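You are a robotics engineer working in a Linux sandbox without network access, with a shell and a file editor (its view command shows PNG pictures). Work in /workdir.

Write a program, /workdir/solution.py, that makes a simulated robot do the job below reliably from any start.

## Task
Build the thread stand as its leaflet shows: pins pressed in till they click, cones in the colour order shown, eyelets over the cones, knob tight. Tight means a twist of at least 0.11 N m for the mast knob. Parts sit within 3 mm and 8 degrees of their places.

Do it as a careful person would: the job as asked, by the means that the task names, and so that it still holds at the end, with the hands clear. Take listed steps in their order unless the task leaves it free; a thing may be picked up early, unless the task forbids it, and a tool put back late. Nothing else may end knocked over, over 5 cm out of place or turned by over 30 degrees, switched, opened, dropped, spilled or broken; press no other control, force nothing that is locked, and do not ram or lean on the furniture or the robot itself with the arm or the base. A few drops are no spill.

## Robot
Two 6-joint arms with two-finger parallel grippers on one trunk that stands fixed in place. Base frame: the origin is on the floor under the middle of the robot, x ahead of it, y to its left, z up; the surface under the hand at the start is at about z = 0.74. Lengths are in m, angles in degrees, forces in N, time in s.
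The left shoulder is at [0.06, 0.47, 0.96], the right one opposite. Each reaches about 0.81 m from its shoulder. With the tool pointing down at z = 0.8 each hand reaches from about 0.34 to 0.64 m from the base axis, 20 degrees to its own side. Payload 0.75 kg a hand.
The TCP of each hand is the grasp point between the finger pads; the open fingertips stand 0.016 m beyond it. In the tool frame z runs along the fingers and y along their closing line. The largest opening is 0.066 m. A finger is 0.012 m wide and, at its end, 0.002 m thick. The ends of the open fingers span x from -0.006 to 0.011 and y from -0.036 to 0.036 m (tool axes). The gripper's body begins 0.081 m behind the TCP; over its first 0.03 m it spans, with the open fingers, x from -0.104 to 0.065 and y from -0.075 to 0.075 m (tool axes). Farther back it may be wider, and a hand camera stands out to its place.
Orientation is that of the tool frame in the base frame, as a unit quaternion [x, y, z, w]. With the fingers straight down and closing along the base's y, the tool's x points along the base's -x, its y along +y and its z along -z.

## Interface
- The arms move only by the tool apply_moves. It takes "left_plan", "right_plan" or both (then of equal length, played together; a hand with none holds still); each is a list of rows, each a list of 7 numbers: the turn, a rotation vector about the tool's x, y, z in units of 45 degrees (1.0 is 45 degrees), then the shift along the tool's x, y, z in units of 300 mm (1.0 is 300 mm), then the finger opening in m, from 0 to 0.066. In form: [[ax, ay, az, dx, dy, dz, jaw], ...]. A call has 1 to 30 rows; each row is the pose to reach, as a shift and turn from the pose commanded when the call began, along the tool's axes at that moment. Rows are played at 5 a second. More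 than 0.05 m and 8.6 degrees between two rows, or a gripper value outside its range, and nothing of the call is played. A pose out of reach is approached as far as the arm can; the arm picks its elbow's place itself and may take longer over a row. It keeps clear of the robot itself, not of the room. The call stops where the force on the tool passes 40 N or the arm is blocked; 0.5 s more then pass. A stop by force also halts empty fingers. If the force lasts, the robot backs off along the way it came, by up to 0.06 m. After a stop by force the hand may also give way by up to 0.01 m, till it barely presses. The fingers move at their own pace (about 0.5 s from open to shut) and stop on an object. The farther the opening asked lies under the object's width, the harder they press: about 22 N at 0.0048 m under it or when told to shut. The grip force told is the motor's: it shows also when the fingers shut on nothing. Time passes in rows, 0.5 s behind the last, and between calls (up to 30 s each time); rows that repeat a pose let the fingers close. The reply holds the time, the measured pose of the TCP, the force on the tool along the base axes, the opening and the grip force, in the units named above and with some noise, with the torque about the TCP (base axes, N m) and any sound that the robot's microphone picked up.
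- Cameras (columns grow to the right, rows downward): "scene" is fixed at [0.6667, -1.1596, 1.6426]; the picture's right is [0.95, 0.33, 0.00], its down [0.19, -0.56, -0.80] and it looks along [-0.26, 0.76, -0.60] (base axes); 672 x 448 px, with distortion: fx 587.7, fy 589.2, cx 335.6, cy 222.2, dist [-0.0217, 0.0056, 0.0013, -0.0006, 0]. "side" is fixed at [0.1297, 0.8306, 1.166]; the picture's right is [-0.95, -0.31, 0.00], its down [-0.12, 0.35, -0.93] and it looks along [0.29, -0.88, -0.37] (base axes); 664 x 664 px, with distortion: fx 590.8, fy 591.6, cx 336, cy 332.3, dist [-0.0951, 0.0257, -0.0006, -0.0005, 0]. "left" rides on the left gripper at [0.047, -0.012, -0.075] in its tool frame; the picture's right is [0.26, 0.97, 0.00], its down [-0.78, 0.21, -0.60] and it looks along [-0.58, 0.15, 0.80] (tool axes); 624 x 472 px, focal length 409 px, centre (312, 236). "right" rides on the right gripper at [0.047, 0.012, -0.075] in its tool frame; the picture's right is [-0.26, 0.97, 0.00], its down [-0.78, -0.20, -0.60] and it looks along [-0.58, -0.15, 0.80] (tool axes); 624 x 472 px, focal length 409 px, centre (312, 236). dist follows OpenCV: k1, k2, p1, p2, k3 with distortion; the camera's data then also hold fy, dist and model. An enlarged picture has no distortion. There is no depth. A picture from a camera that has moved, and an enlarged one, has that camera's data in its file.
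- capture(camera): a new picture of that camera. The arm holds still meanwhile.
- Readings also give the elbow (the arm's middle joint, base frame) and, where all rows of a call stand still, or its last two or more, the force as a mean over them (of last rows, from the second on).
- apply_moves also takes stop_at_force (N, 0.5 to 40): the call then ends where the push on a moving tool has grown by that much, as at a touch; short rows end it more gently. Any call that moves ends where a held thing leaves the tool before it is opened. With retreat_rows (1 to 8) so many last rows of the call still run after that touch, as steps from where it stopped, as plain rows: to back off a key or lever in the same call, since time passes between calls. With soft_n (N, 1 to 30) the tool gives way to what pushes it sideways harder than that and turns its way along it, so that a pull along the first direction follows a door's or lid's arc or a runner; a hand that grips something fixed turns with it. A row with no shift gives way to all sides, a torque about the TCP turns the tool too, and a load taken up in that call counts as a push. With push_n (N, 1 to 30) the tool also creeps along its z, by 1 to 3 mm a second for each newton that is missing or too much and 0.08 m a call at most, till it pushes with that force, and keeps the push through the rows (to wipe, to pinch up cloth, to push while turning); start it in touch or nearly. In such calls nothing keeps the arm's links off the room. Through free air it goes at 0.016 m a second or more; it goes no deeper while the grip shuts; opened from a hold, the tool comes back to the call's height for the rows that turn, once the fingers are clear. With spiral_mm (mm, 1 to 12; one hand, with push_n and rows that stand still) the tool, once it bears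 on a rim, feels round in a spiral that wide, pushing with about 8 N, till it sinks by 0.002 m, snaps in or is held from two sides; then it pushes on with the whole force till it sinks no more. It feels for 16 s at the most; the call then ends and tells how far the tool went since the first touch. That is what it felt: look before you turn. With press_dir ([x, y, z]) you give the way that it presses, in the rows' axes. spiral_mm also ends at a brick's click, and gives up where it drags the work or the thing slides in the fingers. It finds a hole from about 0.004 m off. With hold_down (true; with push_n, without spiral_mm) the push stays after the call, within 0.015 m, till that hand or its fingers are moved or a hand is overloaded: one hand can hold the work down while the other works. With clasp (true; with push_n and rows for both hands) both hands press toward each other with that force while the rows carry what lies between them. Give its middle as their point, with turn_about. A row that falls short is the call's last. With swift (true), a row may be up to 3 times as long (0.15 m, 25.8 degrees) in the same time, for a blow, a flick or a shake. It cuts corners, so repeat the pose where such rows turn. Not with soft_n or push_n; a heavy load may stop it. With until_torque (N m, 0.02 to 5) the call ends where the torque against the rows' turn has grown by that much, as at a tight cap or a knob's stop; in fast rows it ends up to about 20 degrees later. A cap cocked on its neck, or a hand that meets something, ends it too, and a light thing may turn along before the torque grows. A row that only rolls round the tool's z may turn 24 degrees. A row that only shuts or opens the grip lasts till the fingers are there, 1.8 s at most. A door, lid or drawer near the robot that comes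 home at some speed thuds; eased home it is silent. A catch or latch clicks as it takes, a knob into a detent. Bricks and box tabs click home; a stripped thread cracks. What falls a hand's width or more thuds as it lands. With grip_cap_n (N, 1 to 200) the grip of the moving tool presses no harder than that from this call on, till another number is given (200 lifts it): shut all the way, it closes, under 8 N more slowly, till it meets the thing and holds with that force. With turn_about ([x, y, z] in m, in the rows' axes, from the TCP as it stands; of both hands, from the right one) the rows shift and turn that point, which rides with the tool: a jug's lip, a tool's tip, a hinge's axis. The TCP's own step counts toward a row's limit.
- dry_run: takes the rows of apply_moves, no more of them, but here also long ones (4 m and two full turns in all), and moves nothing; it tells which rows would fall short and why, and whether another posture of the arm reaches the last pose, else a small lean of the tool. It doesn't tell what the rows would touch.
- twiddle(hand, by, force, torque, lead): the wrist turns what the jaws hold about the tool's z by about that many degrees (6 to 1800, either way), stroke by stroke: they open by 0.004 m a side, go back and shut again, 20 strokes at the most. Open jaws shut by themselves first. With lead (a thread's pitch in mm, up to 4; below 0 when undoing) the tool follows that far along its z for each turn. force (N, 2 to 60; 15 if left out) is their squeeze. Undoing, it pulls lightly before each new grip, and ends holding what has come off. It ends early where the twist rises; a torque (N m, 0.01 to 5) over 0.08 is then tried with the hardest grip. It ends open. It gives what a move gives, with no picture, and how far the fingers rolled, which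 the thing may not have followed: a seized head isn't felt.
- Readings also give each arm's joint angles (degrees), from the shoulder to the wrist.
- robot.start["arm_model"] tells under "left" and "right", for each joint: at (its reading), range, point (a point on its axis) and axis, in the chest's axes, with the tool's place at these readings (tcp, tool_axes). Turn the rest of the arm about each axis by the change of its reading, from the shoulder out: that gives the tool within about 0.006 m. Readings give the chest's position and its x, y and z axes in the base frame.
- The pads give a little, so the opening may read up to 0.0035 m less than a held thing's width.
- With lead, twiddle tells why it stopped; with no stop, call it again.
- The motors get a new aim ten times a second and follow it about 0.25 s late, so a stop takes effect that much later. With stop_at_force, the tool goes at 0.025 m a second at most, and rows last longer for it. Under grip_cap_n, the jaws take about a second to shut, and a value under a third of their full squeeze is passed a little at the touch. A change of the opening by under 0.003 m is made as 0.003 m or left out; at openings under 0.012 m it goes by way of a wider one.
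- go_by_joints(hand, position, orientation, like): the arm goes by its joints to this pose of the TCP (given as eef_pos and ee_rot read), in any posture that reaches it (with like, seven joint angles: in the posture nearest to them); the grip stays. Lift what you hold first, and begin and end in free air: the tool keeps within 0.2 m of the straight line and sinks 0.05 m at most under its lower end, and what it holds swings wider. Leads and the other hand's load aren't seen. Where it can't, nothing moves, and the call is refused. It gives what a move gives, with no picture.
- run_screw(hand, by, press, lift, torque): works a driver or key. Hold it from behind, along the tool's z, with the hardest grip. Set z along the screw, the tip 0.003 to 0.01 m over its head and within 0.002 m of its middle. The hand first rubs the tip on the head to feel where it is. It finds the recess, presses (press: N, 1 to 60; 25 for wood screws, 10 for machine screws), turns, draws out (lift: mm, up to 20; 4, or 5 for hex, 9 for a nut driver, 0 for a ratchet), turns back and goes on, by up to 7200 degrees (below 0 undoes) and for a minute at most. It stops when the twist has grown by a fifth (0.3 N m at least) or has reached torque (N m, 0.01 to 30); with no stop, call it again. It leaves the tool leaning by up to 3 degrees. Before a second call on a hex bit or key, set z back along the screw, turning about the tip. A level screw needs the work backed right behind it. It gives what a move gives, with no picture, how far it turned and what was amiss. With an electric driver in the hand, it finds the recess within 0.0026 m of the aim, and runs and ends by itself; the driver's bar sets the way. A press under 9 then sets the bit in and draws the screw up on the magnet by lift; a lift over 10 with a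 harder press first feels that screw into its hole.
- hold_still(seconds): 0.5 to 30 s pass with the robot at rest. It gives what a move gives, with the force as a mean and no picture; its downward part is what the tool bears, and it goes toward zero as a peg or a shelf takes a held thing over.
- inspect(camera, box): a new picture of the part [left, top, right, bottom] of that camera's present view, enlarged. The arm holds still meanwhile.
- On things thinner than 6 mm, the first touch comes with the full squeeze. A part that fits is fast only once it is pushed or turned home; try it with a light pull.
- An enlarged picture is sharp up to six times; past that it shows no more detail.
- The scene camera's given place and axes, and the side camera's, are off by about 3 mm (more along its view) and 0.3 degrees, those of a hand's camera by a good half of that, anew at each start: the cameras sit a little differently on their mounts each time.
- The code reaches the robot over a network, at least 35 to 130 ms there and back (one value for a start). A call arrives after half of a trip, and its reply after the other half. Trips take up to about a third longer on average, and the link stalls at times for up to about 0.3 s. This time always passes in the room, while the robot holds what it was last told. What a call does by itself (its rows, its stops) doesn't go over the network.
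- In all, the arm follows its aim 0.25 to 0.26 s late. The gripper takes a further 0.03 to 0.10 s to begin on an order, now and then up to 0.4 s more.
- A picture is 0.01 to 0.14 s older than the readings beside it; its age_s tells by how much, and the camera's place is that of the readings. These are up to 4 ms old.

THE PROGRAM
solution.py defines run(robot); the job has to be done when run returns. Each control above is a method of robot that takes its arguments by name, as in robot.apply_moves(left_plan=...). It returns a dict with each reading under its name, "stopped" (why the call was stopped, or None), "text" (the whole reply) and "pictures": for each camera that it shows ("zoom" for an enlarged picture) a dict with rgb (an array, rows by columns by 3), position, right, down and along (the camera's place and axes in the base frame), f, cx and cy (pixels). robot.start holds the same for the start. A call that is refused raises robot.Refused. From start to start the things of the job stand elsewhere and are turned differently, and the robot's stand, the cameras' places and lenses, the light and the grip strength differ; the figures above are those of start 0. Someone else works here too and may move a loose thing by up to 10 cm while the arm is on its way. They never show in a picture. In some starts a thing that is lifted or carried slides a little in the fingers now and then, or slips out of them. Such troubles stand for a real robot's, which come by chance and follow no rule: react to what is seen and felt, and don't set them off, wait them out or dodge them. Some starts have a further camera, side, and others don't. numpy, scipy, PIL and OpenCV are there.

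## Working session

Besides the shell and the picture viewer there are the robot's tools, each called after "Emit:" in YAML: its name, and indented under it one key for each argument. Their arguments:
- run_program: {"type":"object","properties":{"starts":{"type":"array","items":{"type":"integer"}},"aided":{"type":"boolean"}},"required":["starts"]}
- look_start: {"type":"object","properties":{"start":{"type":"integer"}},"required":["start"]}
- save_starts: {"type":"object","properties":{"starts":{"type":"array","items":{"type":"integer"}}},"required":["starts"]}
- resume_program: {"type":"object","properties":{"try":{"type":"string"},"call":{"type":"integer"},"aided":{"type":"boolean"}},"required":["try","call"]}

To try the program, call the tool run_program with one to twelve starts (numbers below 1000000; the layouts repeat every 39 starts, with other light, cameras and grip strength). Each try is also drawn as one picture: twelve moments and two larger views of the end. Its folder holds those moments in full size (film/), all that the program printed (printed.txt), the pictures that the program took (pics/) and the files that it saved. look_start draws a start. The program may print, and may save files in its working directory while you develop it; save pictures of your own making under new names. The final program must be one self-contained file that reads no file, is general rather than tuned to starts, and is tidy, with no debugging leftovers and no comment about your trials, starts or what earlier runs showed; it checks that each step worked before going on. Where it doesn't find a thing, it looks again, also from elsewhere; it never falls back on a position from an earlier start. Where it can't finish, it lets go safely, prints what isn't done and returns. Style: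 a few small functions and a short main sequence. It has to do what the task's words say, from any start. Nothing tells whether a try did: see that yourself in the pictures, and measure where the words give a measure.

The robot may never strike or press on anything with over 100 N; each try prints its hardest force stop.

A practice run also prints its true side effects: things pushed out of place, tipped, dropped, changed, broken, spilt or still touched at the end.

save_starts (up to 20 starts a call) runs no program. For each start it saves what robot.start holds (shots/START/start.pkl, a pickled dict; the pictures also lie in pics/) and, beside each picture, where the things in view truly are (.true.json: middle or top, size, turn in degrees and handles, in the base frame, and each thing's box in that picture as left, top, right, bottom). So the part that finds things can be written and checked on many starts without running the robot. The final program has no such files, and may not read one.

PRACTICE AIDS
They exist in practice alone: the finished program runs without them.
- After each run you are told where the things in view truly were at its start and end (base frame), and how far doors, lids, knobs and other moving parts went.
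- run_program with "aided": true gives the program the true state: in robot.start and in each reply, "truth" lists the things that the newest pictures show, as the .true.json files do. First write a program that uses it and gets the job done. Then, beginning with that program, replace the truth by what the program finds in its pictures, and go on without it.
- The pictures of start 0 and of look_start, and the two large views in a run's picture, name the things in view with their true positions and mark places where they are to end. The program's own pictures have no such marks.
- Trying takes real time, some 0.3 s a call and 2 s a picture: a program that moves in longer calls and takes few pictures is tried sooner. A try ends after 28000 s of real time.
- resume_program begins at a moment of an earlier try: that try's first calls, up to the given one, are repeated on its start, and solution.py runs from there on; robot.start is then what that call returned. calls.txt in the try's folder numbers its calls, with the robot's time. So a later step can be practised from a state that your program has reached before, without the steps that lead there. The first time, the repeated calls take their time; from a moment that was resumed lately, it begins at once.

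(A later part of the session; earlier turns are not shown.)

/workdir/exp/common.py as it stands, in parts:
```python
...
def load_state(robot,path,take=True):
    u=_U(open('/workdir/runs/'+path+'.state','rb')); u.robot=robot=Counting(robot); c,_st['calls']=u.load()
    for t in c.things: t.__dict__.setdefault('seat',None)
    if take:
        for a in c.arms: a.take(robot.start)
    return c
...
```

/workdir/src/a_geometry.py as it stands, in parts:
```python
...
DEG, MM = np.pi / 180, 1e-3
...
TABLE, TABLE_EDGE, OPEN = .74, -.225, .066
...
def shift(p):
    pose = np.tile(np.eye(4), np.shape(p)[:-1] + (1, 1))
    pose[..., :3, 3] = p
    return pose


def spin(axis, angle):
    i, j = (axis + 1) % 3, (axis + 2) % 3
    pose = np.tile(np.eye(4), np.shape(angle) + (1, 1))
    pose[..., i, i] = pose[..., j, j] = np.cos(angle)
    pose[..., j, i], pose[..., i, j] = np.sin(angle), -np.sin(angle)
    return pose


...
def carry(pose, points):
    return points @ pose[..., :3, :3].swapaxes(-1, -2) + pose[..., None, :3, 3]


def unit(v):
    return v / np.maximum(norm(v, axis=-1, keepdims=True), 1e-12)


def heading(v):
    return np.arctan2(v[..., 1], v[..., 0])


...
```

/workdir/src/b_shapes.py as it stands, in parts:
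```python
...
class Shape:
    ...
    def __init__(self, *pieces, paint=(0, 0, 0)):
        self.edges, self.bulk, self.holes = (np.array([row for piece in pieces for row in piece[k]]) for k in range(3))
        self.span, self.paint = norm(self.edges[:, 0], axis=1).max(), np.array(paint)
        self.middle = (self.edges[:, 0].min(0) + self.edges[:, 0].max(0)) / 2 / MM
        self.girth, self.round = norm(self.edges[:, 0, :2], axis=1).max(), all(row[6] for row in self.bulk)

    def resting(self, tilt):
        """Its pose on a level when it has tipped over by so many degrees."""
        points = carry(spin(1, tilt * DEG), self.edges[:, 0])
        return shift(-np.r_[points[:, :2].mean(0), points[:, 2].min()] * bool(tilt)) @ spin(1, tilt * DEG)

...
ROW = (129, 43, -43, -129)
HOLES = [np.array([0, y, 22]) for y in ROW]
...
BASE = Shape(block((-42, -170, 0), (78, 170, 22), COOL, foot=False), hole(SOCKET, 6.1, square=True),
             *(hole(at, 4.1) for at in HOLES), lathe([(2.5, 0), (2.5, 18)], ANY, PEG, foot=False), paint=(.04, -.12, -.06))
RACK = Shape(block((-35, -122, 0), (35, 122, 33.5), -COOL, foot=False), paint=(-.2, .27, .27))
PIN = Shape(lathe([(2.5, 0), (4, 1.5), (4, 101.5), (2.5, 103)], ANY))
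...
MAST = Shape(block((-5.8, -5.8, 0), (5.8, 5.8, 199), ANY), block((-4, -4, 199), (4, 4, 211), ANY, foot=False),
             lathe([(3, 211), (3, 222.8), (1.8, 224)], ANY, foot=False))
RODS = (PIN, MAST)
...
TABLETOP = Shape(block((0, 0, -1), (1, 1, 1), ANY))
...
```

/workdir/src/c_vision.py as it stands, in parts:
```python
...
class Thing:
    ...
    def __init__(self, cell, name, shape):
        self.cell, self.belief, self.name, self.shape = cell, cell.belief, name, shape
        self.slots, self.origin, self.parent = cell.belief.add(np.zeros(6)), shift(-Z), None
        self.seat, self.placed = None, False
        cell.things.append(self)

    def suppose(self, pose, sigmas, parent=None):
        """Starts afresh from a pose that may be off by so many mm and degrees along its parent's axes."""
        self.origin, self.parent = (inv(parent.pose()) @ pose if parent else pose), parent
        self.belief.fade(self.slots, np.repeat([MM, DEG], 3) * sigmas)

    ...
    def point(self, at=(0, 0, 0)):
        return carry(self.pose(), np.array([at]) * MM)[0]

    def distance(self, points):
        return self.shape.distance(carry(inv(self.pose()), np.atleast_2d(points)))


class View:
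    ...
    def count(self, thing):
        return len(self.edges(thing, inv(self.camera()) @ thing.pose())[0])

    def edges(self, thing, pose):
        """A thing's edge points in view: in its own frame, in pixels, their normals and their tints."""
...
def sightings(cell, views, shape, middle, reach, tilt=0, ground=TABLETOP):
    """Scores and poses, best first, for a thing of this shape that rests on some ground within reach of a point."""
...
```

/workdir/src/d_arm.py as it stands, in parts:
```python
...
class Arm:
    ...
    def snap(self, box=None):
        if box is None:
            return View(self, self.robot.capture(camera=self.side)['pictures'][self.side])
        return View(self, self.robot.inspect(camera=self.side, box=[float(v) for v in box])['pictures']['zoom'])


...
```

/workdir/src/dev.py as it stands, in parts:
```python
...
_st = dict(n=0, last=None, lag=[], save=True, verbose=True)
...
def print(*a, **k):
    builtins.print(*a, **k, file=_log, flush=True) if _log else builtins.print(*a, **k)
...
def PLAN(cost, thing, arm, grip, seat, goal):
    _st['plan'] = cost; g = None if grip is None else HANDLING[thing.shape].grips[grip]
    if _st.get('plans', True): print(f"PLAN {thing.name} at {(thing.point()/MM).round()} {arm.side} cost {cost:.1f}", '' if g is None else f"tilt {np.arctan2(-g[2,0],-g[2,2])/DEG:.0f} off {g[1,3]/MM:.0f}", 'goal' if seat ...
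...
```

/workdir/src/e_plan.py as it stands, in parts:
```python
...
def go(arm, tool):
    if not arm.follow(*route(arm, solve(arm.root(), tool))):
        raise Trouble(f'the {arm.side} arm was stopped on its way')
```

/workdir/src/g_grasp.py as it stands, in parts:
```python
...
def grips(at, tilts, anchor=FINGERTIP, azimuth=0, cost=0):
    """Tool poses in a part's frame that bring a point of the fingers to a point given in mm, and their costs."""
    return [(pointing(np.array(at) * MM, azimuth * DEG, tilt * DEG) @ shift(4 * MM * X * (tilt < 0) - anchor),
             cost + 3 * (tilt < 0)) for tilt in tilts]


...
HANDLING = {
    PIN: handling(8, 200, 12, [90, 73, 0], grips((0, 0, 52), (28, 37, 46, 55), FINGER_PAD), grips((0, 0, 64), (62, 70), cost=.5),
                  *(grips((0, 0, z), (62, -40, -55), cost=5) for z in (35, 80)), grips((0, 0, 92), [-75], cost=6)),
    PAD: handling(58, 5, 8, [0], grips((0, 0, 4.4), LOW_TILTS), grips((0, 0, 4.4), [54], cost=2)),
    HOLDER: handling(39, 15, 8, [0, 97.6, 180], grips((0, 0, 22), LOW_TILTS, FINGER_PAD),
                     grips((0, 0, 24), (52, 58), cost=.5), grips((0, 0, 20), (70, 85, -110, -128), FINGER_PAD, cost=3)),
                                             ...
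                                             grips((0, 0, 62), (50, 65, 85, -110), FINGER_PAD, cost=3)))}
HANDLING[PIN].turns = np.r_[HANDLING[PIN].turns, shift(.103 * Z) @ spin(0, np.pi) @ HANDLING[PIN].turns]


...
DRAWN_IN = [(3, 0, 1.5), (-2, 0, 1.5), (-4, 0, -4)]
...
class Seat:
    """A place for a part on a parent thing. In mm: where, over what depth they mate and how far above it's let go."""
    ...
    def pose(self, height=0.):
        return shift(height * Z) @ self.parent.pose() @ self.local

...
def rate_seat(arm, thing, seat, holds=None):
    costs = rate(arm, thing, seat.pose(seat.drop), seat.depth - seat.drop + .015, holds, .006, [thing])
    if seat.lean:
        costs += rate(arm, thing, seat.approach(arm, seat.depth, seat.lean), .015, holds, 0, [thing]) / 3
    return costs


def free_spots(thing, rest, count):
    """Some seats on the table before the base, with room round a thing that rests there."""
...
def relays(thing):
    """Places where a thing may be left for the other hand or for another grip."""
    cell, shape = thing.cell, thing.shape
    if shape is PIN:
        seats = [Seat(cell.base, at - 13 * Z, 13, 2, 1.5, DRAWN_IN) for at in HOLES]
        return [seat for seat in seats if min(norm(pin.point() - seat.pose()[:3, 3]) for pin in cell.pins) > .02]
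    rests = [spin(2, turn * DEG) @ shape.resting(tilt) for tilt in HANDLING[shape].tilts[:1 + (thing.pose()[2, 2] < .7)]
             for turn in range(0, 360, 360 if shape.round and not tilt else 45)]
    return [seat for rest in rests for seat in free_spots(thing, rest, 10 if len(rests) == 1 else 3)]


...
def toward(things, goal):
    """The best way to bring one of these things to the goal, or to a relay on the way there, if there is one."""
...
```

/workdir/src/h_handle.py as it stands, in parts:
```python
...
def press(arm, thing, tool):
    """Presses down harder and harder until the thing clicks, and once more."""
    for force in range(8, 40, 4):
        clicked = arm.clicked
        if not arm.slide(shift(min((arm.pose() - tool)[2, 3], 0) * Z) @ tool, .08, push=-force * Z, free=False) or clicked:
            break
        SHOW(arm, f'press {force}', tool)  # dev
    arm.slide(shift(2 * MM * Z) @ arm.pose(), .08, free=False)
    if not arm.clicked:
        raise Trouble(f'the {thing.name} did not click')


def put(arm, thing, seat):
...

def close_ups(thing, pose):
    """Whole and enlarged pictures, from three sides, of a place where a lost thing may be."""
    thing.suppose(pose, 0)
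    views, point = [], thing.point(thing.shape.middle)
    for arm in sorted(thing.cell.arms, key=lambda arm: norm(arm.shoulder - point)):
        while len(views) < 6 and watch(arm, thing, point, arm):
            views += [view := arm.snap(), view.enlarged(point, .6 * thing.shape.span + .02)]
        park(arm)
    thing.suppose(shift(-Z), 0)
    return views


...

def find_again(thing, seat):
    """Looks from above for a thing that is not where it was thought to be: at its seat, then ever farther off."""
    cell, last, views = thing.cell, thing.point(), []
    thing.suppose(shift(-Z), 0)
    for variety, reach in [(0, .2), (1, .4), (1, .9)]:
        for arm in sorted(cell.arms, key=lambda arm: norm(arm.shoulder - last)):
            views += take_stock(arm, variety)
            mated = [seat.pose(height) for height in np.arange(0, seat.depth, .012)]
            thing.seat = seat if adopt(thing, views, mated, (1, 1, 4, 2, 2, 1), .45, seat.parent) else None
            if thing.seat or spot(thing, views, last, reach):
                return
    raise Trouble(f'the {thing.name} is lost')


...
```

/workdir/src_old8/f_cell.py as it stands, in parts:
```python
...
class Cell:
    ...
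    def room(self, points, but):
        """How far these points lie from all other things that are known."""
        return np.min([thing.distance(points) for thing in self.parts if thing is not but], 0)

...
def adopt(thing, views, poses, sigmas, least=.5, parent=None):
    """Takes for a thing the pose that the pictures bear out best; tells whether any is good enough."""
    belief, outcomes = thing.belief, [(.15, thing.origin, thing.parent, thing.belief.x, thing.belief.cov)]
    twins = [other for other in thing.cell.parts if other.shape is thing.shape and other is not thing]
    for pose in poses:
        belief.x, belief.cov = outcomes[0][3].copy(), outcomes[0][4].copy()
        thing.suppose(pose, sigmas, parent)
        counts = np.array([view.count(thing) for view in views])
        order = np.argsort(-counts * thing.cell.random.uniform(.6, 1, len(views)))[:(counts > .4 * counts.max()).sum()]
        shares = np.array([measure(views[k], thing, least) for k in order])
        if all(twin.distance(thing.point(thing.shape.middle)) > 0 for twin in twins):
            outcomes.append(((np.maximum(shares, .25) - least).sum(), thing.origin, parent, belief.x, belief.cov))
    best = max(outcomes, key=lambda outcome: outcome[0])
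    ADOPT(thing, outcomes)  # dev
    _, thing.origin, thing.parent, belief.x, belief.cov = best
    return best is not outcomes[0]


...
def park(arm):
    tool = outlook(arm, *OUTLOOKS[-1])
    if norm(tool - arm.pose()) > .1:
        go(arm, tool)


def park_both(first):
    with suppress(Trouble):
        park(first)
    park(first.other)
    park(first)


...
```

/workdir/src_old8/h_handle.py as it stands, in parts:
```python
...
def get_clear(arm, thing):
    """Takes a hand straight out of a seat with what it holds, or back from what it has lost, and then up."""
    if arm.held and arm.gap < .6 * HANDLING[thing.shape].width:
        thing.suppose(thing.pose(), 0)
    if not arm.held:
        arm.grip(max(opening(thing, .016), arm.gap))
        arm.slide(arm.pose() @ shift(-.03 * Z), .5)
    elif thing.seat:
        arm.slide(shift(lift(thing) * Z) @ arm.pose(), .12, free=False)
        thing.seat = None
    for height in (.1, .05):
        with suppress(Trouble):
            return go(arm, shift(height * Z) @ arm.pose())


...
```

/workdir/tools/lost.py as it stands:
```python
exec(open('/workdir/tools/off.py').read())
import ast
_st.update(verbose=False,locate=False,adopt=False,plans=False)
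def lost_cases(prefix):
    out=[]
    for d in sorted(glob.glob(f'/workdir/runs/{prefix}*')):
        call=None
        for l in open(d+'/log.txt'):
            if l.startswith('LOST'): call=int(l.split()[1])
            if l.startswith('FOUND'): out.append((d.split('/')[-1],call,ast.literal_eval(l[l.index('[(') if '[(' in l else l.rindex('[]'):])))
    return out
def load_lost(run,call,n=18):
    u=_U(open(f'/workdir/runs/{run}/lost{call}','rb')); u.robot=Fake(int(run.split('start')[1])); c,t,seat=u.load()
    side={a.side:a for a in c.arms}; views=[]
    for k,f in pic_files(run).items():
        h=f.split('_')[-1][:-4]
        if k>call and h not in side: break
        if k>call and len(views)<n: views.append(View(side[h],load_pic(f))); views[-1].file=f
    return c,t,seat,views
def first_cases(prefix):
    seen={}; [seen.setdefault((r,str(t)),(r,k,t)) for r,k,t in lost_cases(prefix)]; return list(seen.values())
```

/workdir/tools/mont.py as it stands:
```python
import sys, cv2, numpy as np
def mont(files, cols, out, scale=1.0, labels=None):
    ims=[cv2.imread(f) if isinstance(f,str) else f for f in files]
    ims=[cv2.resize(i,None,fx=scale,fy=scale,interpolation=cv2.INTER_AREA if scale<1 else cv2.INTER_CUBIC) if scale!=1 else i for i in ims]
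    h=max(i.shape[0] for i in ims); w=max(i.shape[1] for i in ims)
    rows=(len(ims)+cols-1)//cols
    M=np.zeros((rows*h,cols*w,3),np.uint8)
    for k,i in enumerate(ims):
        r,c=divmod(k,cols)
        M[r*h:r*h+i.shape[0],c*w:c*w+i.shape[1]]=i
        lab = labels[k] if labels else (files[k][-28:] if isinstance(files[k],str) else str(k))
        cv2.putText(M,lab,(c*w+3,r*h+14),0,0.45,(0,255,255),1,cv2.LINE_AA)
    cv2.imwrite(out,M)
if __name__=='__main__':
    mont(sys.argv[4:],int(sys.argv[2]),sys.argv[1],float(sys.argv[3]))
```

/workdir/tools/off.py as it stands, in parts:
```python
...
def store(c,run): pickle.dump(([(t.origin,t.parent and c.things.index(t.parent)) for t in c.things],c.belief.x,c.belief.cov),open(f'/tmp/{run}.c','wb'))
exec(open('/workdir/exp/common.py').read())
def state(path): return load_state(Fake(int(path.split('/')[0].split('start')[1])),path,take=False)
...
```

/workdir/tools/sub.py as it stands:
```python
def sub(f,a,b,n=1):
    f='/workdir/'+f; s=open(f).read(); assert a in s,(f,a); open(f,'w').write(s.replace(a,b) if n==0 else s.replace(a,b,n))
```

```bash
cd /workdir; for s in 0 30; do awk '/^FOUND/{n++} n>='$([ $s = 0 ] && echo 1 || echo 2)'' runs/051_start$s/log.txt | grep -E "press|gripped|truth|where|lower" | head -32 | cut -c1-190; done; grep -B14 -m1 "^FOUND" runs/051_start12/log.txt | cut -c1-400; ls runs/051_start12/pics | tail -12
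```

```text
294.7 r lower -0.3 p [480.3 -94.9 761.3] err [-0.1 -0.4 -0.3] [-0.3  0.1  0.2] F [-0.4  0.5  2.6] M [-0.06, 0.06, -0.02] gap 0.0245 0.1  
295.8 r gripped p [480.5 -94.6 761.2]  F [0.76 0.34 2.46] M [-0.08, 0.08, 0.0] gap 0.0065 21.8  
   where pin [ 1.1  1.3 33. ] lean [-0.8 -1.2] yaw 97.1 sd [0.21 0.31 0.19] own [ 1.3 -1.5 -0.3  0.1 -1.  -1.2]
316.1 r lower 1.1 p [389.9  69.1 813.6] err [ 0.9 -0.3  1.1] [ 0.1 -0.3 -0.1] F [-5.7 -7.1  2. ] M [-0.02, -0.07, -0.03] gap 0.0065 22.2  
   where pin [ 0.2  0.4 11.9] lean [-0.7 -0.7] yaw 95.4 sd [0.16 0.28 0.77] own [ 1.  -0.4 -0.6  0.8 -1.6 -1.2]
318.8 r lower 1.8 p [389.9  70.4 810.5] err [-0.3  0.9  1.8] [ 0.1 -0.2 -0.1] F [-3.  -3.9  1.4] M [-0.05, -0.02, 0.03] gap 0.0065 22.2  
320.1 r press 8 p [391.2  69.2 802.2] err [ 1.  -0.3  0.5] [ 0.  -0.4 -0.1] F [-2.5 -2.9  6.4] M [-0.11, 0.14, 0.04] gap 0.0068 21.8  
320.9 r press 12 p [391.3  70.3 802.2] err [1.2 0.8 0.5] [ 0.2 -0.1  0. ] F [-3.9 -5.8  9.2] M [-0.08, -0.14, -0.02] gap 0.0068 21.9  
321.8 r press 16 p [390.7  69.4 802.2] err [ 0.5 -0.2  0.5] [ 0.  -0.   0.1] F [4.9 4.6 5.9] M [0.07, -0.07, 0.01] gap 0.0068 22.2  
322.7 r press 20 p [390.3  68.6 801.7] err [ 0.1 -1.   0. ] [-0.2 -0.3 -0.1] F [5.3 4.2 8. ] M [-0.02, 0.01, 0.04] gap 0.0068 21.7  
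323.5 r press 24 p [390.4  68.7 796.6] err [ 0.2 -0.9 -5.1] [-0.4 -0.1  0.2] F [-1.8 -1.3 13.4] M [0.07, -0.07, -0.14] gap 0.0076 21.9  
324.5 r press 28 p [390.2  67.3 788.6] err [  0.   -2.2 -13.1] [-0.6 -0.4  0.3] F [ 4.4  4.8 13. ] M [0.1, -0.04, 0.11] gap 0.0072 21.9  
325.6 r press 32 p [391.   65.8 779. ] err [  0.9  -3.7 -22.7] [-1.1 -0.4  0.2] F [-3.3 -4.8 19. ] M [-0.1, -0.12, -0.03] gap 0.0068 22.0  
327.0 r press 36 p [391.4  66.  778.8] err [  1.2  -3.5 -22.9] [-0.6 -0.7  0.9] F [ -4.2 -10.7  28.4] M [-0.3, 0.14, 0.06] gap 0.0068 21.9  
   truth [('spool pin', [0.393, 0.063, 0.796], [0.008, 0.008, 0.103], 147.0)]
   where pin [-2.2  5.5 50.6] lean [ 1.4 -4.4] yaw 95.6 sd [0.2  0.34 0.22] own [-12.7   0.7 -11.6   0.2  -6.1  -0.1]
   where pin [ 1.7 -0.7 39.5] lean [-0.2  2.7] yaw 95.8 sd [0.14 0.18 0.13] own [-17.1   0.  -14.9   0.1  -3.4   0.3]
392.1 r lower -0.5 p [390.   66.3 789. ] err [-0.6 -0.2 -0.5] [-0.1  0.3 -0.2] F [-5.5 -5.4  1.5] M [0.07, -0.07, -0.05] gap 0.0068 22.1  
   where pin [-0.5  0.3 16.3] lean [ 0.1 -0.6] yaw 95.9 sd [0.15 0.23 0.21] own [-21.3  -0.3 -19.6   0.2  -4.1  -0. ]
   where pin [-1.2  0.2 22.9] lean [ 0.4 -1.1] yaw 95.6 sd [0.14 0.18 0.13] own [-17.6  -0.4 -15.3   0.6  -5.5  -0. ]
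402.3 r lower 0.2 p [390.6  65.2 789.4] err [ 0.5 -0.5  0.2] [-0.3  0.5 -0.4] F [-5.5 -6.5  2.1] M [0.02, -0.03, -0.02] gap 0.0068 21.9  
   where pin [0.1 0.6 9.4] lean [ 0.8 -3.5] yaw 95.6 sd [0.18 0.33 0.86] own [-16.1  -0.2 -15.5   0.6  -9.3  -0.1]
407.1 r lower 0.2 p [390.3  66.7 787.3] err [0.1 0.1 0.2] [ 0.1  0.4 -0.1] F [-5.2 -7.8  1.5] M [0.05, -0.04, -0.02] gap 0.0068 22.3  
408.3 r press 8 p [389.7  66.4 779.3] err [-0.4 -0.2 -0.8] [-0.1  0.  -0. ] F [1.6 1.8 7.8] M [-0.1, -0.01, 0.04] gap 0.0068 22.1  
409.4 r press 12 p [390.   66.5 779.2] err [-0.1 -0.1 -0.9] [-0.1  0.3  0.2] F [-4.8 -2.7  9.2] M [0.05, 0.01, -0.02] gap 0.0068 21.8  
410.4 r press 16 p [389.9  66.5 779.2] err [-0.2 -0.1 -0.9] [-0.1  0.2  0.3] F [4.1 5.5 5.4] M [0.15, -0.09, 0.07] gap 0.0068 21.8  
411.3 r press 20 p [389.8  66.4 779.3] err [-0.3 -0.2 -0.8] [-0.2  0.   0.2] F [4.6 7.  7.4] M [0.15, -0.04, 0.05] gap 0.0068 21.8  
412.3 r press 24 p [389.6  66.3 779.3] err [-0.5 -0.3 -0.8] [-0.  -0.3  0.2] F [4.2 8.9 7.4] M [0.26, -0.08, 0.04] gap 0.0068 22.4  
413.2 r press 28 p [390.   66.4 779.3] err [-0.1 -0.2 -0.8] [-0.1 -0.1  0. ] F [-4.2 -3.8 19.6] M [0.01, -0.17, -0.03] gap 0.0068 21.8  
414.0 r press 32 p [390.1  66.4 779.3] err [-0.  -0.2 -0.8] [-0.1 -0.1  0.4] F [-3.7 -3.1 22.4] M [0.01, -0.17, -0.06] gap 0.0068 22.4  
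414.9 r press 36 p [389.8  66.2 779.3] err [-0.3 -0.4 -0.8] [-0.1 -0.2  0.1] F [ 7.3 10.  14.6] M [0.04, -0.08, 0.11] gap 0.0068 21.5  
   truth [('spool pin', [0.391, 0.063, 0.796], [0.008, 0.008, 0.103], 144.0)]
417.2 r lower 0.6 p [ 531.1 -307.4  788.5] err [-0.5  0.6  0.6] [-0.   0.1  0.2] F [0.1 0.2 2.3] M [0.02, 0.04, 0.07] gap 0.0241 0.0  
418.3 r gripped p [ 531.5 -307.9  787.8]  F [3.34 2.68 4.76] M [-0.1, 0.05, 0.09] gap 0.0067 32.9  
   where pin [-1.  -1.  30.1] lean [-0.4  0. ] yaw 108.3 sd [0.22 0.16 0.16] own [ 2.6  0.3  1.5 -0.   0.  -0.2]
438.6 r lower -0.0 p [448.9 -15.2 832.8] err [-0.7 -0.7 -0. ] [0.3 0.  0.1] F [-6.4 -4.5  2. ] M [0.02, -0.07, -0.06] gap 0.0067 33.1  
   where pin [-0.7  0.1 13.3] lean [ 0.2 -0.1] yaw 108.1 sd [0.19 0.17 0.64] own [ 0.1 -0.4  0.5 -0.2  0.1  0. ]
441.0 r lower -0.9 p [449.1 -14.8 825.8] err [ 0.   0.4 -0.9] [ 0.2 -0.1  0. ] F [-5.  -3.6  2.3] M [-0.07, 0.05, 0.04] gap 0.0067 33.4  
442.0 r press 8 p [449.7 -13.3 821. ] err [0.7 1.8 1.4] [ 0.4 -0.4 -0.1] F [-7.5 -5.9 10. ] M [-0.13, 0.11, -0.03] gap 0.0067 32.9  
443.2 r press 12 p [448.8 -13.6 820.9] err [-0.2  1.5  1.2] [ 0.3  0.2 -0.2] F [-1.8 -0.5 10.1] M [0.19, 0.01, -0.06] gap 0.0067 33.8  
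444.0 r press 16 p [449.4 -13.3 820.9] err [0.3 1.8 1.3] [ 0.2 -0.1 -0.1] F [-5.2 -3.5 13.9] M [0.1, 0.17, -0.06] gap 0.0067 33.3  
444.9 r press 20 p [448.4 -13.9 820.8] err [-0.6  1.3  1.2] [-0.1 -0.4  0.1] F [ 5.5  4.3 10.4] M [0.22, 0.17, 0.05] gap 0.0067 33.1  
445.7 r press 24 p [449.  -13.9 820.9] err [-0.1  1.3  1.3] [ 0.  -0.4 -0.1] F [-4.5 -2.9 19.1] M [0.12, 0.14, 0.07] gap 0.0067 32.9  
446.5 r press 28 p [449.  -13.8 820.9] err [-0.1  1.4  1.3] [ 0.  -0.4 -0.1] F [-4.2 -1.4 21.8] M [0.19, 0.22, 0.03] gap 0.0067 33.1  
447.3 r press 32 p [449.  -14.  819.9] err [-0.1  1.2  0.3] [-0.  -0.3 -0.1] F [-1.4 -0.6 23. ] M [0.21, 0.29, 0.08] gap 0.0067 32.9  
448.1 r press 36 p [448.8 -15.4 815.5] err [-0.2 -0.2 -4.2] [-0.7 -0.6  0.1] F [-1.5 -0.4 22.5] M [0.29, 0.13, 0.07] gap 0.007 33.1  
   truth [('spool pin', [0.442, 0.164, 0.795], [0.008, 0.008, 0.103], 21.0)]
   where pin [-0.5  2.8 39.8] lean [ 0.4 -0.7] yaw 107.8 sd [0.22 0.16 0.16] own [-3.1  0.2 -1.5 -0.1 -1.1  0.1]
496.4 r lower 1.6 p [448.8 -15.9 828.1] err [-0.8 -1.3  1.6] [ 0.4 -0.1  0.3] F [-4.2 -3.4  1.8] M [0.11, -0.05, 0.01] gap 0.0067 33.3  
   where pin [-0.3 -0.4 13.4] lean [-0.5 -0.4] yaw 108.3 sd [0.17 0.16 0.69] own [-4.   0.  -2.1  0.1 -1.  -0.3]
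499.1 r lower -0.3 p [448.9 -15.5 821.7] err [-0.5 -0.7 -0.3] [ 0.2 -0.2  0.4] F [-5.5 -4.6  1.9] M [0.06, -0.05, 0.01] gap 0.0067 32.8  
500.3 r press 8 p [449.7 -15.2 815. ] err [ 0.3 -0.4  0. ] [ 0.1 -0.3  0.3] F [-1.6 -2.1  8.2] M [-0.07, 0.15, 0.08] gap 0.0067 32.2  
501.1 r press 12 p [449.2 -15.4 815. ] err [-0.2 -0.7 -0. ] [ 0.2 -0.2 -0. ] F [7.2 5.4 2.3] M [0.19, -0.04, 0.07] gap 0.0067 33.1  
502.0 r press 16 p [449.7 -14.8 815. ] err [ 0.3 -0.  -0. ] [ 0.1 -0.3  0.1] F [-5.7 -5.  14. ] M [0.05, 0.03, -0.02] gap 0.0067 32.7  
502.8 r press 20 p [449.5 -14.8 815. ] err [ 0.1 -0.  -0. ] [ 0.1 -0.2  0.1] F [-0.2  0.3 11.4] M [0.21, -0.03, -0.02] gap 0.0067 33.3  
503.6 r press 24 p [448.9 -14.8 814.9] err [-0.5 -0.  -0.1] [-0.3 -0.5  0.3] F [ 5.5  4.3 10.6] M [0.32, 0.08, 0.06] gap 0.0067 32.8  
504.6 r press 28 p [449.9 -14.3 815. ] err [ 0.5  0.4 -0.1] [-0.2 -0.4  0.5] F [-7.  -3.3 21.3] M [0.07, -0.03, -0.04] gap 0.0067 33.2  
505.6 r press 32 p [449.2 -15.6 814.9] err [-0.2 -0.8 -0.1] [-0.5 -0.8  0.6] F [ 3.6  3.8 15.5] M [0.31, 0.24, 0.02] gap 0.0067 33.2  
506.6 r press 36 p [449.2 -16.8 809.5] err [-0.2 -2.  -5.5] [-0.9 -0.3  0.1] F [ 3.5  1.7 23.1] M [0.15, 0.04, 0.13] gap 0.0067 32.8  
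   truth [('spool pin', [0.442, 0.164, 0.795], [0.008, 0.008, 0.103], 21.0)]
   where pin [ 8.3  3.1 45.2] lean [-2.7 -0.8] yaw 0.8 sd [0.15 0.25 0.23] own [-8.7 -1.  -3.1 -0.7 -3.3 -0.3]
569.0 r lower 1.1 p [433.   -4.9 822.3] err [-0.2 -0.2  1.1] [-0.2  0.1  0.2] F [-2.3 -7.9  1.9] M [0.04, -0.03, 0.02] gap 0.0067 32.7  
   where pin [-0.   0.5 12. ] lean [-0.2  0. ] yaw -0.0 sd [0.16 0.19 0.87] own [-9.3 -0.1 -3.8 -0.5 -3.6  0.1]
571.5 r lower 1.1 p [433.   -5.  818.1] err [-0.1  0.5  1.1] [0. 0. 0.] F [-0.6  0.4  1.7] M [-0.1, 0.02, -0.08] gap 0.0067 33.3  
Trying again: dropped on purpose.
98.7 r MISHAP pin p [490.4  -8.1 842.6]  F [-6.5 -6.6  0.4] M [-0.11, 0.09, -0.04] gap 0.0295 0.1  
   believed [491.  -8. 785.] text: time_s: 98.7 left_eef_pos: [0.2762, 0.4705, 1.0673] left_ee_rot: [0.002, 0.991, 0.0, -0.132] left_contact_force: [0.6, -0.9, 0.4] left_moment: [0.01, 0.0, -0.06] left_finger_gap: 0.066 left_finger_force: 0.0 left_joint angles: [-0.1, -17.1, 0.0, 107.9, -0.1, 104.4, -0.3] left_elbow: [0.029, 0.4701, 
   truth [('spool pin', [0.514, -0.042, 0.766], [0.008, 0.008, 0.103], 27.0)]
STATE mishap427 call 51
LOST 55 pin
   locate base [0.85 0.78 0.91 0.87] own [ -5.8 -27.   -0.5   0.   -0.   -2. ]
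   locate rack [0.91 0.81 0.81 0.99] own [-9.4 -9.4 -0.4  0.   0.1 -1. ]
   adopt pin [(-0.4, [0, -43]), (-0.4, [0, -43])]
   watch right merit 2.28 az 161 el 18 dist 0.23
   watch right merit 2.77 az -100 el 22 dist 0.18
   watch right merit 2.75 az 165 el 23 dist 0.18
   adopt pin [(-0.86, [487, -2]), (-1.46, [537, -103]), (-1.36, [492, -9]), (-1.8, [489, -24]), (-1.8, [561, -123]), (-1.8, [528, -90]), (-1.8, [570, -115]), (-1.8, [503, -70])]
   adopt pin [(0.85, [486, 4]), (-0.74, [538, -109]), (-0.96, [487, -2]), (-1.8, [489, -24]), (-1.27, [556, -122]), (0.04, [542, -90]), (-0.07, [575, -103]), (-1.8, [503, -70])]
FOUND [513. -40. 762.] axis [ 0.52 -0.86 -0.03] [([0.514, -0.042, 0.766], 27.0, 90)]
091_zoom.json
091_zoom.png
095_right.json
095_right.png
096_zoom.json
096_zoom.png
100_right.json
100_right.png
101_zoom.json
101_zoom.png
103_scene.json
103_scene.png
```

```bash
cd /workdir; f=""; for s in 12 3 7 19 37 27; do f="$f $(ls runs/051_start$s/pics/*zoom*.png | tail -3 | head -2)"; done; python tools/mont.py /tmp/m.png 4 .75 $f; echo $f
```

```text
runs/051_start12/pics/091_zoom.png runs/051_start12/pics/096_zoom.png runs/051_start3/pics/092_zoom.png runs/051_start3/pics/095_zoom.png runs/051_start7/pics/092_zoom.png runs/051_start7/pics/096_zoom.png runs/051_start19/pics/188_zoom.png runs/051_start19/pics/191_zoom.png runs/051_start37/pics/096_zoom.png runs/051_start37/pics/099_zoom.png runs/051_start27/pics/092_zoom.png runs/051_start27/pics/095_zoom.png
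```

View /tmp/m.png

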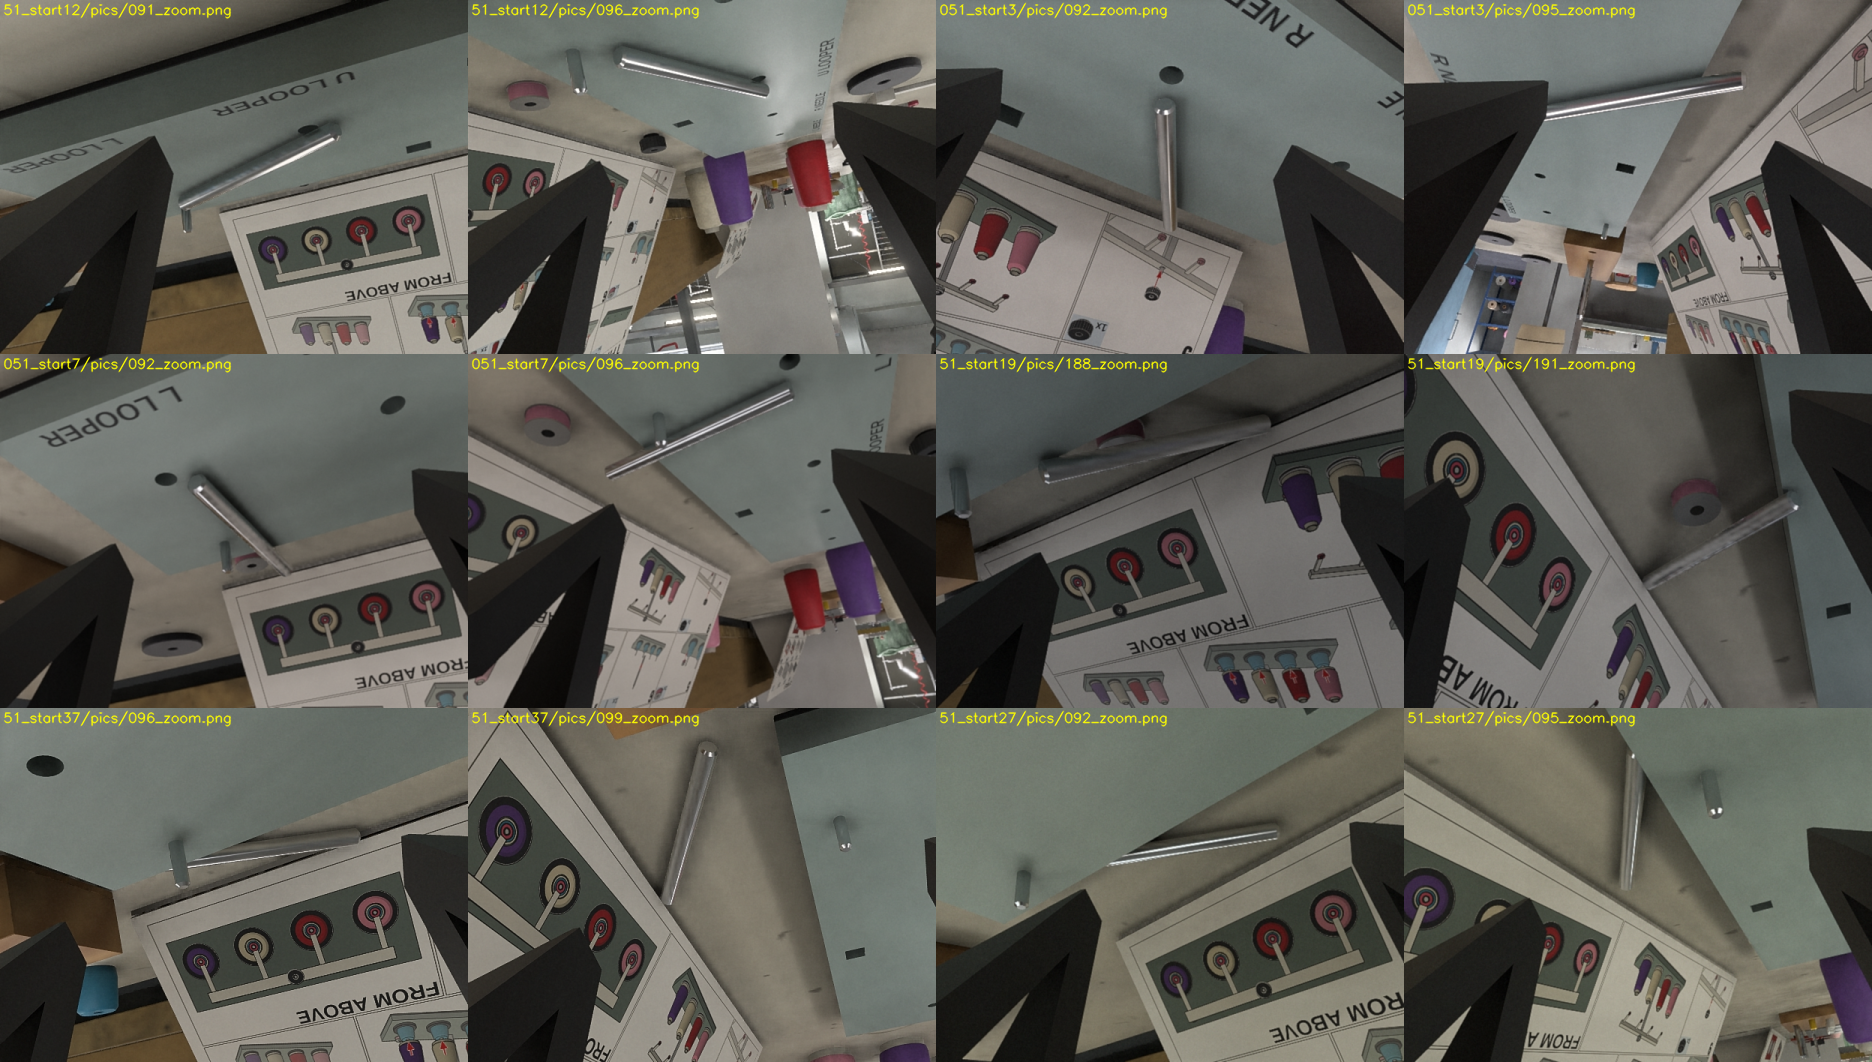

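```bash
cd /workdir; python - <<'E'
import cv2,numpy as np
S=[('12/pics/096',(622-468,57),(768-468,93)),('7/pics/096',(608-468,473-354),(793-468,394-354)),('19/pics/188',(1045-936,470-354),(1268-936,425-354)),('37/pics/099',(708-468,747-708),(668-468,902-708)),('3/pics/092',(1165-936,103),(1171-936,228)),('27/pics/092',(1112-936,860-708),(1277-936,835-708))]
cols=[]
for f,a,b in S:
    im=cv2.imread(f'runs/051_start{f}_zoom.png'); im=np.pad(im,((40,40),(40,40),(0,0)))
    cols.append(np.vstack([cv2.resize(im[int(y/.75)+15:int(y/.75)+65,int(x/.75)+15:int(x/.75)+65],(300,300),interpolation=cv2.INTER_CUBIC) for x,y in(a,b)]))
cv2.imwrite('/tmp/m.png',np.clip(np.hstack(cols)*1.4,0,255).astype(np.uint8))
E
grep -h -B3 -A1 "press" runs/046_start1/log.txt | grep -E "press" | head -12 | cut -c1-200
```

```text
169.3 l press 8 p [488.3 172.  802.9] err [-0.  -0.1  3.7] [-0.2 -0.1 -0.2] F [-1.2  2.6 10.8] M [0.14, 0.15, 0.03] gap 0.0067 33.0  
170.2 l press 12 p [488.6 172.  801.3] err [ 0.3 -0.1  2.2] [-0.1 -0.1 -0. ] F [-0.2  0.6 11.9] M [0.06, 0.17, -0.06] gap 0.0067 32.9  
171.0 l press 16 p [488.6 172.1 798.7] err [ 0.3 -0.  -0.5] [-0.1 -0.1 -0. ] F [-1.7  0.6 10.2] M [0.06, 0.19, 0.02] gap 0.0067 32.8  {'heard': 'snap'}
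225.9 r press 8 p [491.3  86.6 800.9] err [1.7 1.2 5.2] [ 0.1 -0.1 -0.2] F [-5.2 -6.8 11.1] M [-0.13, 0.07, 0.05] gap 0.0067 33.2  
226.8 r press 12 p [491.3  86.3 800. ] err [1.6 0.8 4.4] [ 0.3 -0.2  0. ] F [2.1 3.1 9.6] M [0.02, -0.03, 0.02] gap 0.0067 32.7  
227.8 r press 16 p [490.3  85.2 796.1] err [ 0.7 -0.2  0.5] [ 0.1 -0.1  0.2] F [ 0.3 -0.8 13. ] M [0.07, 0.05, 0.05] gap 0.0067 33.4  {'heard': 'snap'}
282.3 r press 8 p [491.9  -0.  803.4] err [ 0.4 -0.   4.1] [ 0.2 -0.3  0.2] F [-0.5 -0.8 10.3] M [-0.07, 0.13, 0.05] gap 0.0067 33.4  
283.3 r press 12 p [492.1   0.5 800. ] err [0.6 0.5 0.7] [-0.  -0.1  0.2] F [-4.5 -4.2 10.9] M [0.01, 0.09, 0.06] gap 0.0067 33.2  {'heard': 'snap'}
335.9 r press 8 p [496.4 -84.6 805.7] err [1.2 0.5 5.2] [ 0.2 -0.2  0.2] F [-5.  -6.1  8.5] M [-0.04, 0.01, -0.03] gap 0.0067 32.8  
336.9 r press 12 p [495.8 -85.1 803.8] err [0.6 0.1 3.3] [ 0.3 -0.3  0.4] F [ 2.5  1.9 10. ] M [-0.03, 0.03, 0.02] gap 0.0067 32.7  
337.8 r press 16 p [496.1 -85.1 801.6] err [ 0.8 -0.   1.1] [ 0.2 -0.   0.1] F [-1.1 -3.4 10. ] M [0.1, -0.08, 0.08] gap 0.0067 33.2  {'heard': 'snap'}
```

View /tmp/m.png

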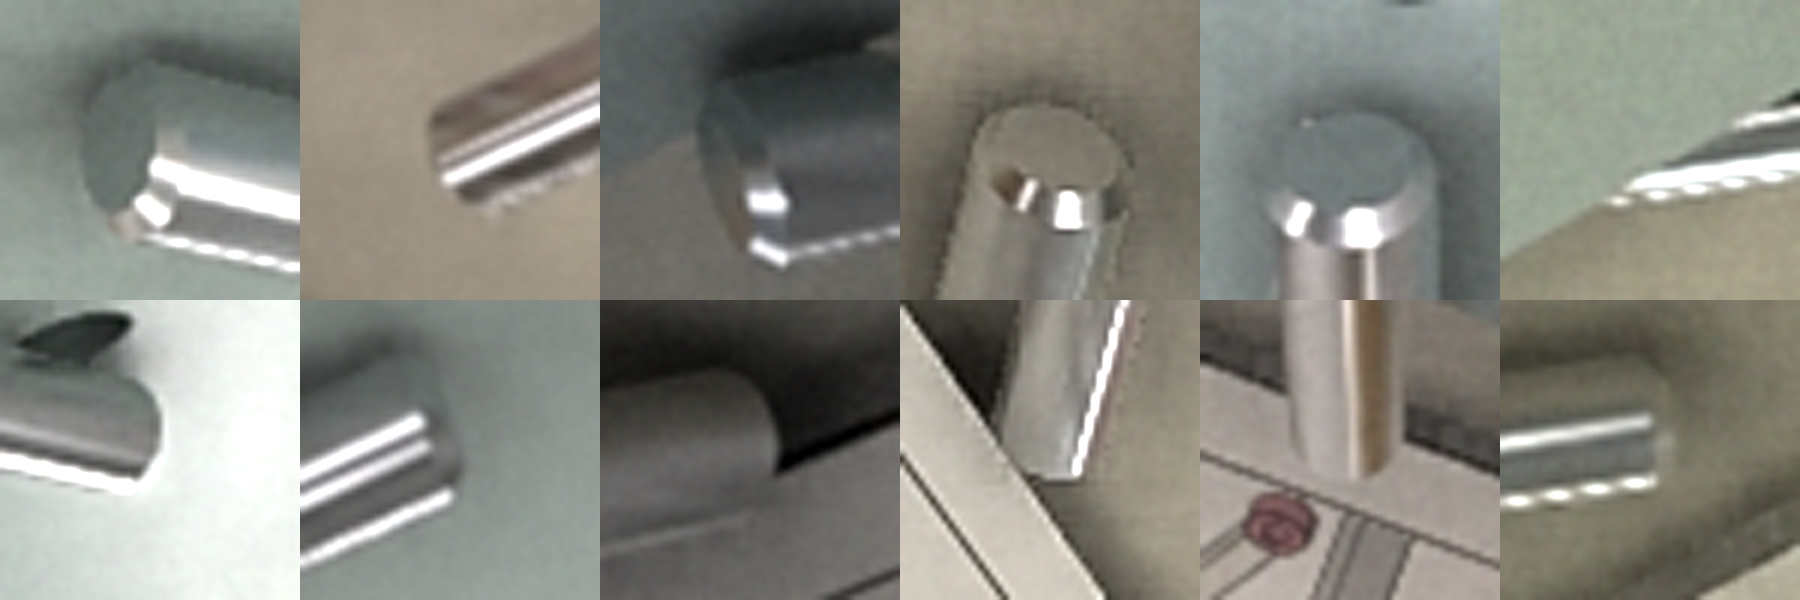

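```bash
cd /workdir; python - <<'E'
exec(open('tools/sub.py').read())
sub('src/g_grasp.py',"""HANDLING[PIN].turns = np.r_[HANDLING[PIN].turns, shift(.103 * Z) @ spin(0, np.pi) @ HANDLING[PIN].turns]
""","")
sub('src/g_grasp.py',"""grips((0, 0, 92), [-75], cost=6)),""","""grips((0, 0, 92), [-75], cost=6),
                  *(grips((0, 0, z), (90, -110, -125, -140), cost=6) for z in (15, 52, 88))),""")
sub('src/g_grasp.py',"""    cell, shape = thing.cell, thing.shape
    if shape is PIN:
        seats = [Seat(cell.base, at - 13 * Z, 13, 2, 1.5, DRAWN_IN) for at in HOLES]
        return [seat for seat in seats if min(norm(pin.point() - seat.pose()[:3, 3]) for pin in cell.pins) > .02]
    rests = [spin(2, turn * DEG) @ shape.resting(tilt) for tilt in HANDLING[shape].tilts[:1 + (thing.pose()[2, 2] < .7)]
             for turn in range(0, 360, 360 if shape.round and not tilt else 45)]
    return [seat for rest in rests for seat in free_spots(thing, rest, 10 if len(rests) == 1 else 3)]
""","""    cell, shape, tipped = thing.cell, thing.shape, thing.pose()[2, 2] < .7
    holes = [Seat(cell.base, at - 13 * Z, 13, 2, 1.5, DRAWN_IN) for at in HOLES if shape is PIN]
    holes = [seat for seat in holes if min(norm(pin.point() - seat.pose()[:3, 3]) for pin in cell.pins) > .02]
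    rests = [spin(2, turn * DEG) @ shape.resting(tilt) for tilt in HANDLING[shape].tilts[:(shape is not PIN) + int(tipped)]
             for turn in range(0, 360, 360 if shape.round and not tilt else 45)]
    return holes + [seat for rest in rests for seat in free_spots(thing, rest, 10 if len(rests) == 1 else 3)]
""")
sub('src/b_shapes.py',"""        self.girth, self.round""","""        self.end_for_end = shift(2 * MM * self.middle) @ spin(0, np.pi)
        self.girth, self.round""")
sub('src/c_vision.py',"self.seat, self.placed = None, False","self.seat, self.placed, self.fell = None, False, False")
sub('src/h_handle.py','''    """Presses down harder and harder until the thing clicks, and once more."""''','''    """Presses down harder and harder until the thing clicks, and once more. One that fell may be upside down."""''')
sub('src/h_handle.py',"""    if not arm.clicked:
        raise""","""    if not arm.clicked:
        if thing.fell:
            thing.origin = thing.origin @ thing.shape.end_for_end
        raise""")
s=open('src/h_handle.py').read()
a=s.index('def close_ups('); b=s.index('def find_again(')
s=s[:a]+'''def close_ups(thing, pose, views):
    """Enlarged pictures of where a lost thing may be, from the places that showed it best."""
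    thing.suppose(pose, 0)
    best, enlarged = sorted(views, key=lambda view: -view.count(thing))[:4], []
    for view in sorted(best, key=lambda view: view.arm.side):
        with suppress(Trouble):
            park(view.arm.other)
            go(view.arm, view.arm.pose(reading=view.q))
            enlarged.append(view.arm.snap().enlarged(thing.point(thing.shape.middle), .6 * thing.shape.span + .015))
    park_both(view.arm)
    thing.suppose(shift(-Z), 0)
    return enlarged


def candidates(thing, views, middle, reach):
    """Poses, likeliest first, of a thing that may have fallen: upright or tipped, on the table, the base or the rack."""
    cell, shape, found = thing.cell, thing.shape, []
    for tilt, ground in product(HANDLING[shape].tilts, (TABLETOP, BASE, RACK)):
        scored = zip(*sightings(cell, views, shape, middle, reach, tilt, ground))
        found += [(score, pose) for score, pose in scored if cell.room(carry(pose, shape.middle[None] * MM), thing) > 0][:3]
    poses = [pose for _, pose in sorted(found, key=lambda sighting: -sighting[0])]
    if shape is PIN:
        return [pose @ shape.end_for_end if pose[0, 2] > 0 else pose for pose in poses]
    return poses + [pose @ shape.end_for_end for pose in poses if shape is MAST]


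def spot(thing, views, middle, reach):
    """Finds a thing that lies flat or askew near a point; takes a closer look where the pictures leave a doubt."""
    def confirmed(views, poses):
        return any(adopt(thing, views, poses, (slack, slack, *sigmas, 8), .55) for sigmas in [(.3, .2, .2), (6, 8, 8)])

    shape, poses = thing.shape, candidates(thing, views, middle, reach)
    slack = 4 + 70 * shape.span * (not shape.round)
    if shape not in RODS and confirmed(views, poses):
        return True
    for _ in range(2):
        offsets = [norm(carry(pose - poses[0], shape.middle[None] * MM)) for pose in poses]
        near, poses = ([pose for pose, offset in zip(poses, offsets) if (offset < .045) == side] for side in (True, False))
        if near and (enlarged := close_ups(thing, near[0], views)) and confirmed(enlarged, near):
            return True
    return False


def raise_onto_ground(thing):
    """Lifts the pose of a thing that seems sunk into what it lies on."""
    for _ in range(8):
        points = carry(thing.pose(), thing.shape.edges[::5, 0])
        if min(thing.cell.base.distance(points).min(), thing.cell.rack.distance(points).min(), points[:, 2].min() - TABLE) < 0:
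            thing.origin = shift(.5 * MM * Z) @ thing.origin


'''+s[b:]
s=s.replace("""            if thing.seat or spot(thing, views, last, reach):
                return
""","""            if thing.seat:
                return
            if spot(thing, views, last, reach):
                thing.fell |= thing.pose()[2, 2] < .7
                return raise_onto_ground(thing)
""")
open('src/h_handle.py','w').write(s)
sub('src/f_cell.py',"""    twins = [other""","""    if thing.shape in RODS and not thing.parent:
        core = carry(thing.pose(), np.outer(np.linspace(.2, 1.8, 9), thing.shape.middle * MM))
        return min(thing.cell.room(core, thing).min(), core[:, 2].min() - TABLE, thing.cell.leaflet.distance(core).mean() - .008) > 0
    twins = [other""")
sub('exp/common.py',"t.__dict__.setdefault('seat',None)","t.__dict__.setdefault('seat',None); t.__dict__.setdefault('fell',False)")
E
python build.py exp/common.py exp/x2.py
cat > /tmp/t28.py <<'E'
exec(open('/workdir/tools/lost.py').read())
_st['plans']=True
for run,mid,ax in [(12,(513,-40,762),(.52,-.86,-.03)),(3,(542,62,765),(-.82,-.57,-.01)),(7,(441,-78,761),(-1,-.09,0)),(27,(598,-94,744),(.46,.89,0)),(19,(555,-39,755),(-.87,-.44,.22)),(37,(623,-39,744),(.5,.86,0))]:
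    run=f'051_start{run}'; call=[k for r,k,_ in first_cases('051') if r==run][0]
    c,t,seat,views=load_lost(run,call,0); t.seat=None; ax=unit(np.array(ax)); ax=-ax if ax[0]>0 else ax
    t.suppose(shift(np.array(mid)*MM)@spin(2,heading(ax))@spin(1,np.arccos(ax[2]))@shift(-.0515*Z),0); raise_onto_ground(t)
    goal=Seat(c.base,(0,129,3.6),18.4,7,1.5,DRAWN_IN,clicks=True); t0=time.time(); print(run,(t.point(t.shape.middle)/MM).round(1))
    for k in range(4):
        w=toward([t],goal)
        if not w: print('  none'); break
        PLAN(*w,goal)
        if w.seat is goal: break
        t.suppose(w.seat.pose(),0,w.seat.parent); t.seat=w.seat
    print('  ',round(time.time()-t0),'s')
# flipping from the hand
t.seat=None
for arm,row in product(c.arms,ROW):
    goal=Seat(c.base,(0,row,3.6),18.4,7,1.5,DRAWN_IN,clicks=True)
    if not np.isfinite(rate_seat(arm,t,goal,HANDLING[PIN].grips[[2]])).any(): continue
    t.suppose(arm.pose()@inv(HANDLING[PIN].grips[2])@PIN.end_for_end,0,arm); t.seat=None; print('flip',arm.side,row)
    for k in range(4):
        w=toward([t],goal)
        if not w: print('  none'); break
        PLAN(*w,goal)
        if w.seat is goal: break
        t.suppose(w.seat.pose(),0,w.seat.parent); t.seat=w.seat
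E
python /tmp/t28.py
```

```text
1845 lines
051_start12 [513. -40. 766.]
PLAN pin at [540. -84. 764.] left cost 6.7 tilt 62 off 0 goal [  0. 129.   4.]
   25 s
051_start3 [542.  62. 766.]
PLAN pin at [584.  91. 767.] right cost 7.6 tilt 62 off 0 goal [  0. 129.   4.]
   26 s
051_start7 [441. -78. 765.]
PLAN pin at [492. -73. 765.] right cost 10.4 tilt 90 off 0 relay [ -64. -156.    4.]
PLAN pin at [ 330. -121.  744.] left cost 10.0 tilt -75 off 0 goal [  0. 129.   4.]
   67 s
051_start27 [598. -94. 744.]
  none
   22 s
051_start19 [555. -39. 758.]
PLAN pin at [600. -16. 747.] right cost 2.6 tilt 46 off 0 goal [  0. 129.   4.]
   1 s
051_start37 [623. -39. 744.]
  none
   20 s
flip left 129
  none
flip left 43
  none
flip left -43
  none
flip left -129
  none
flip right 43
  none
flip right -43
  none
flip right -129
  none
```

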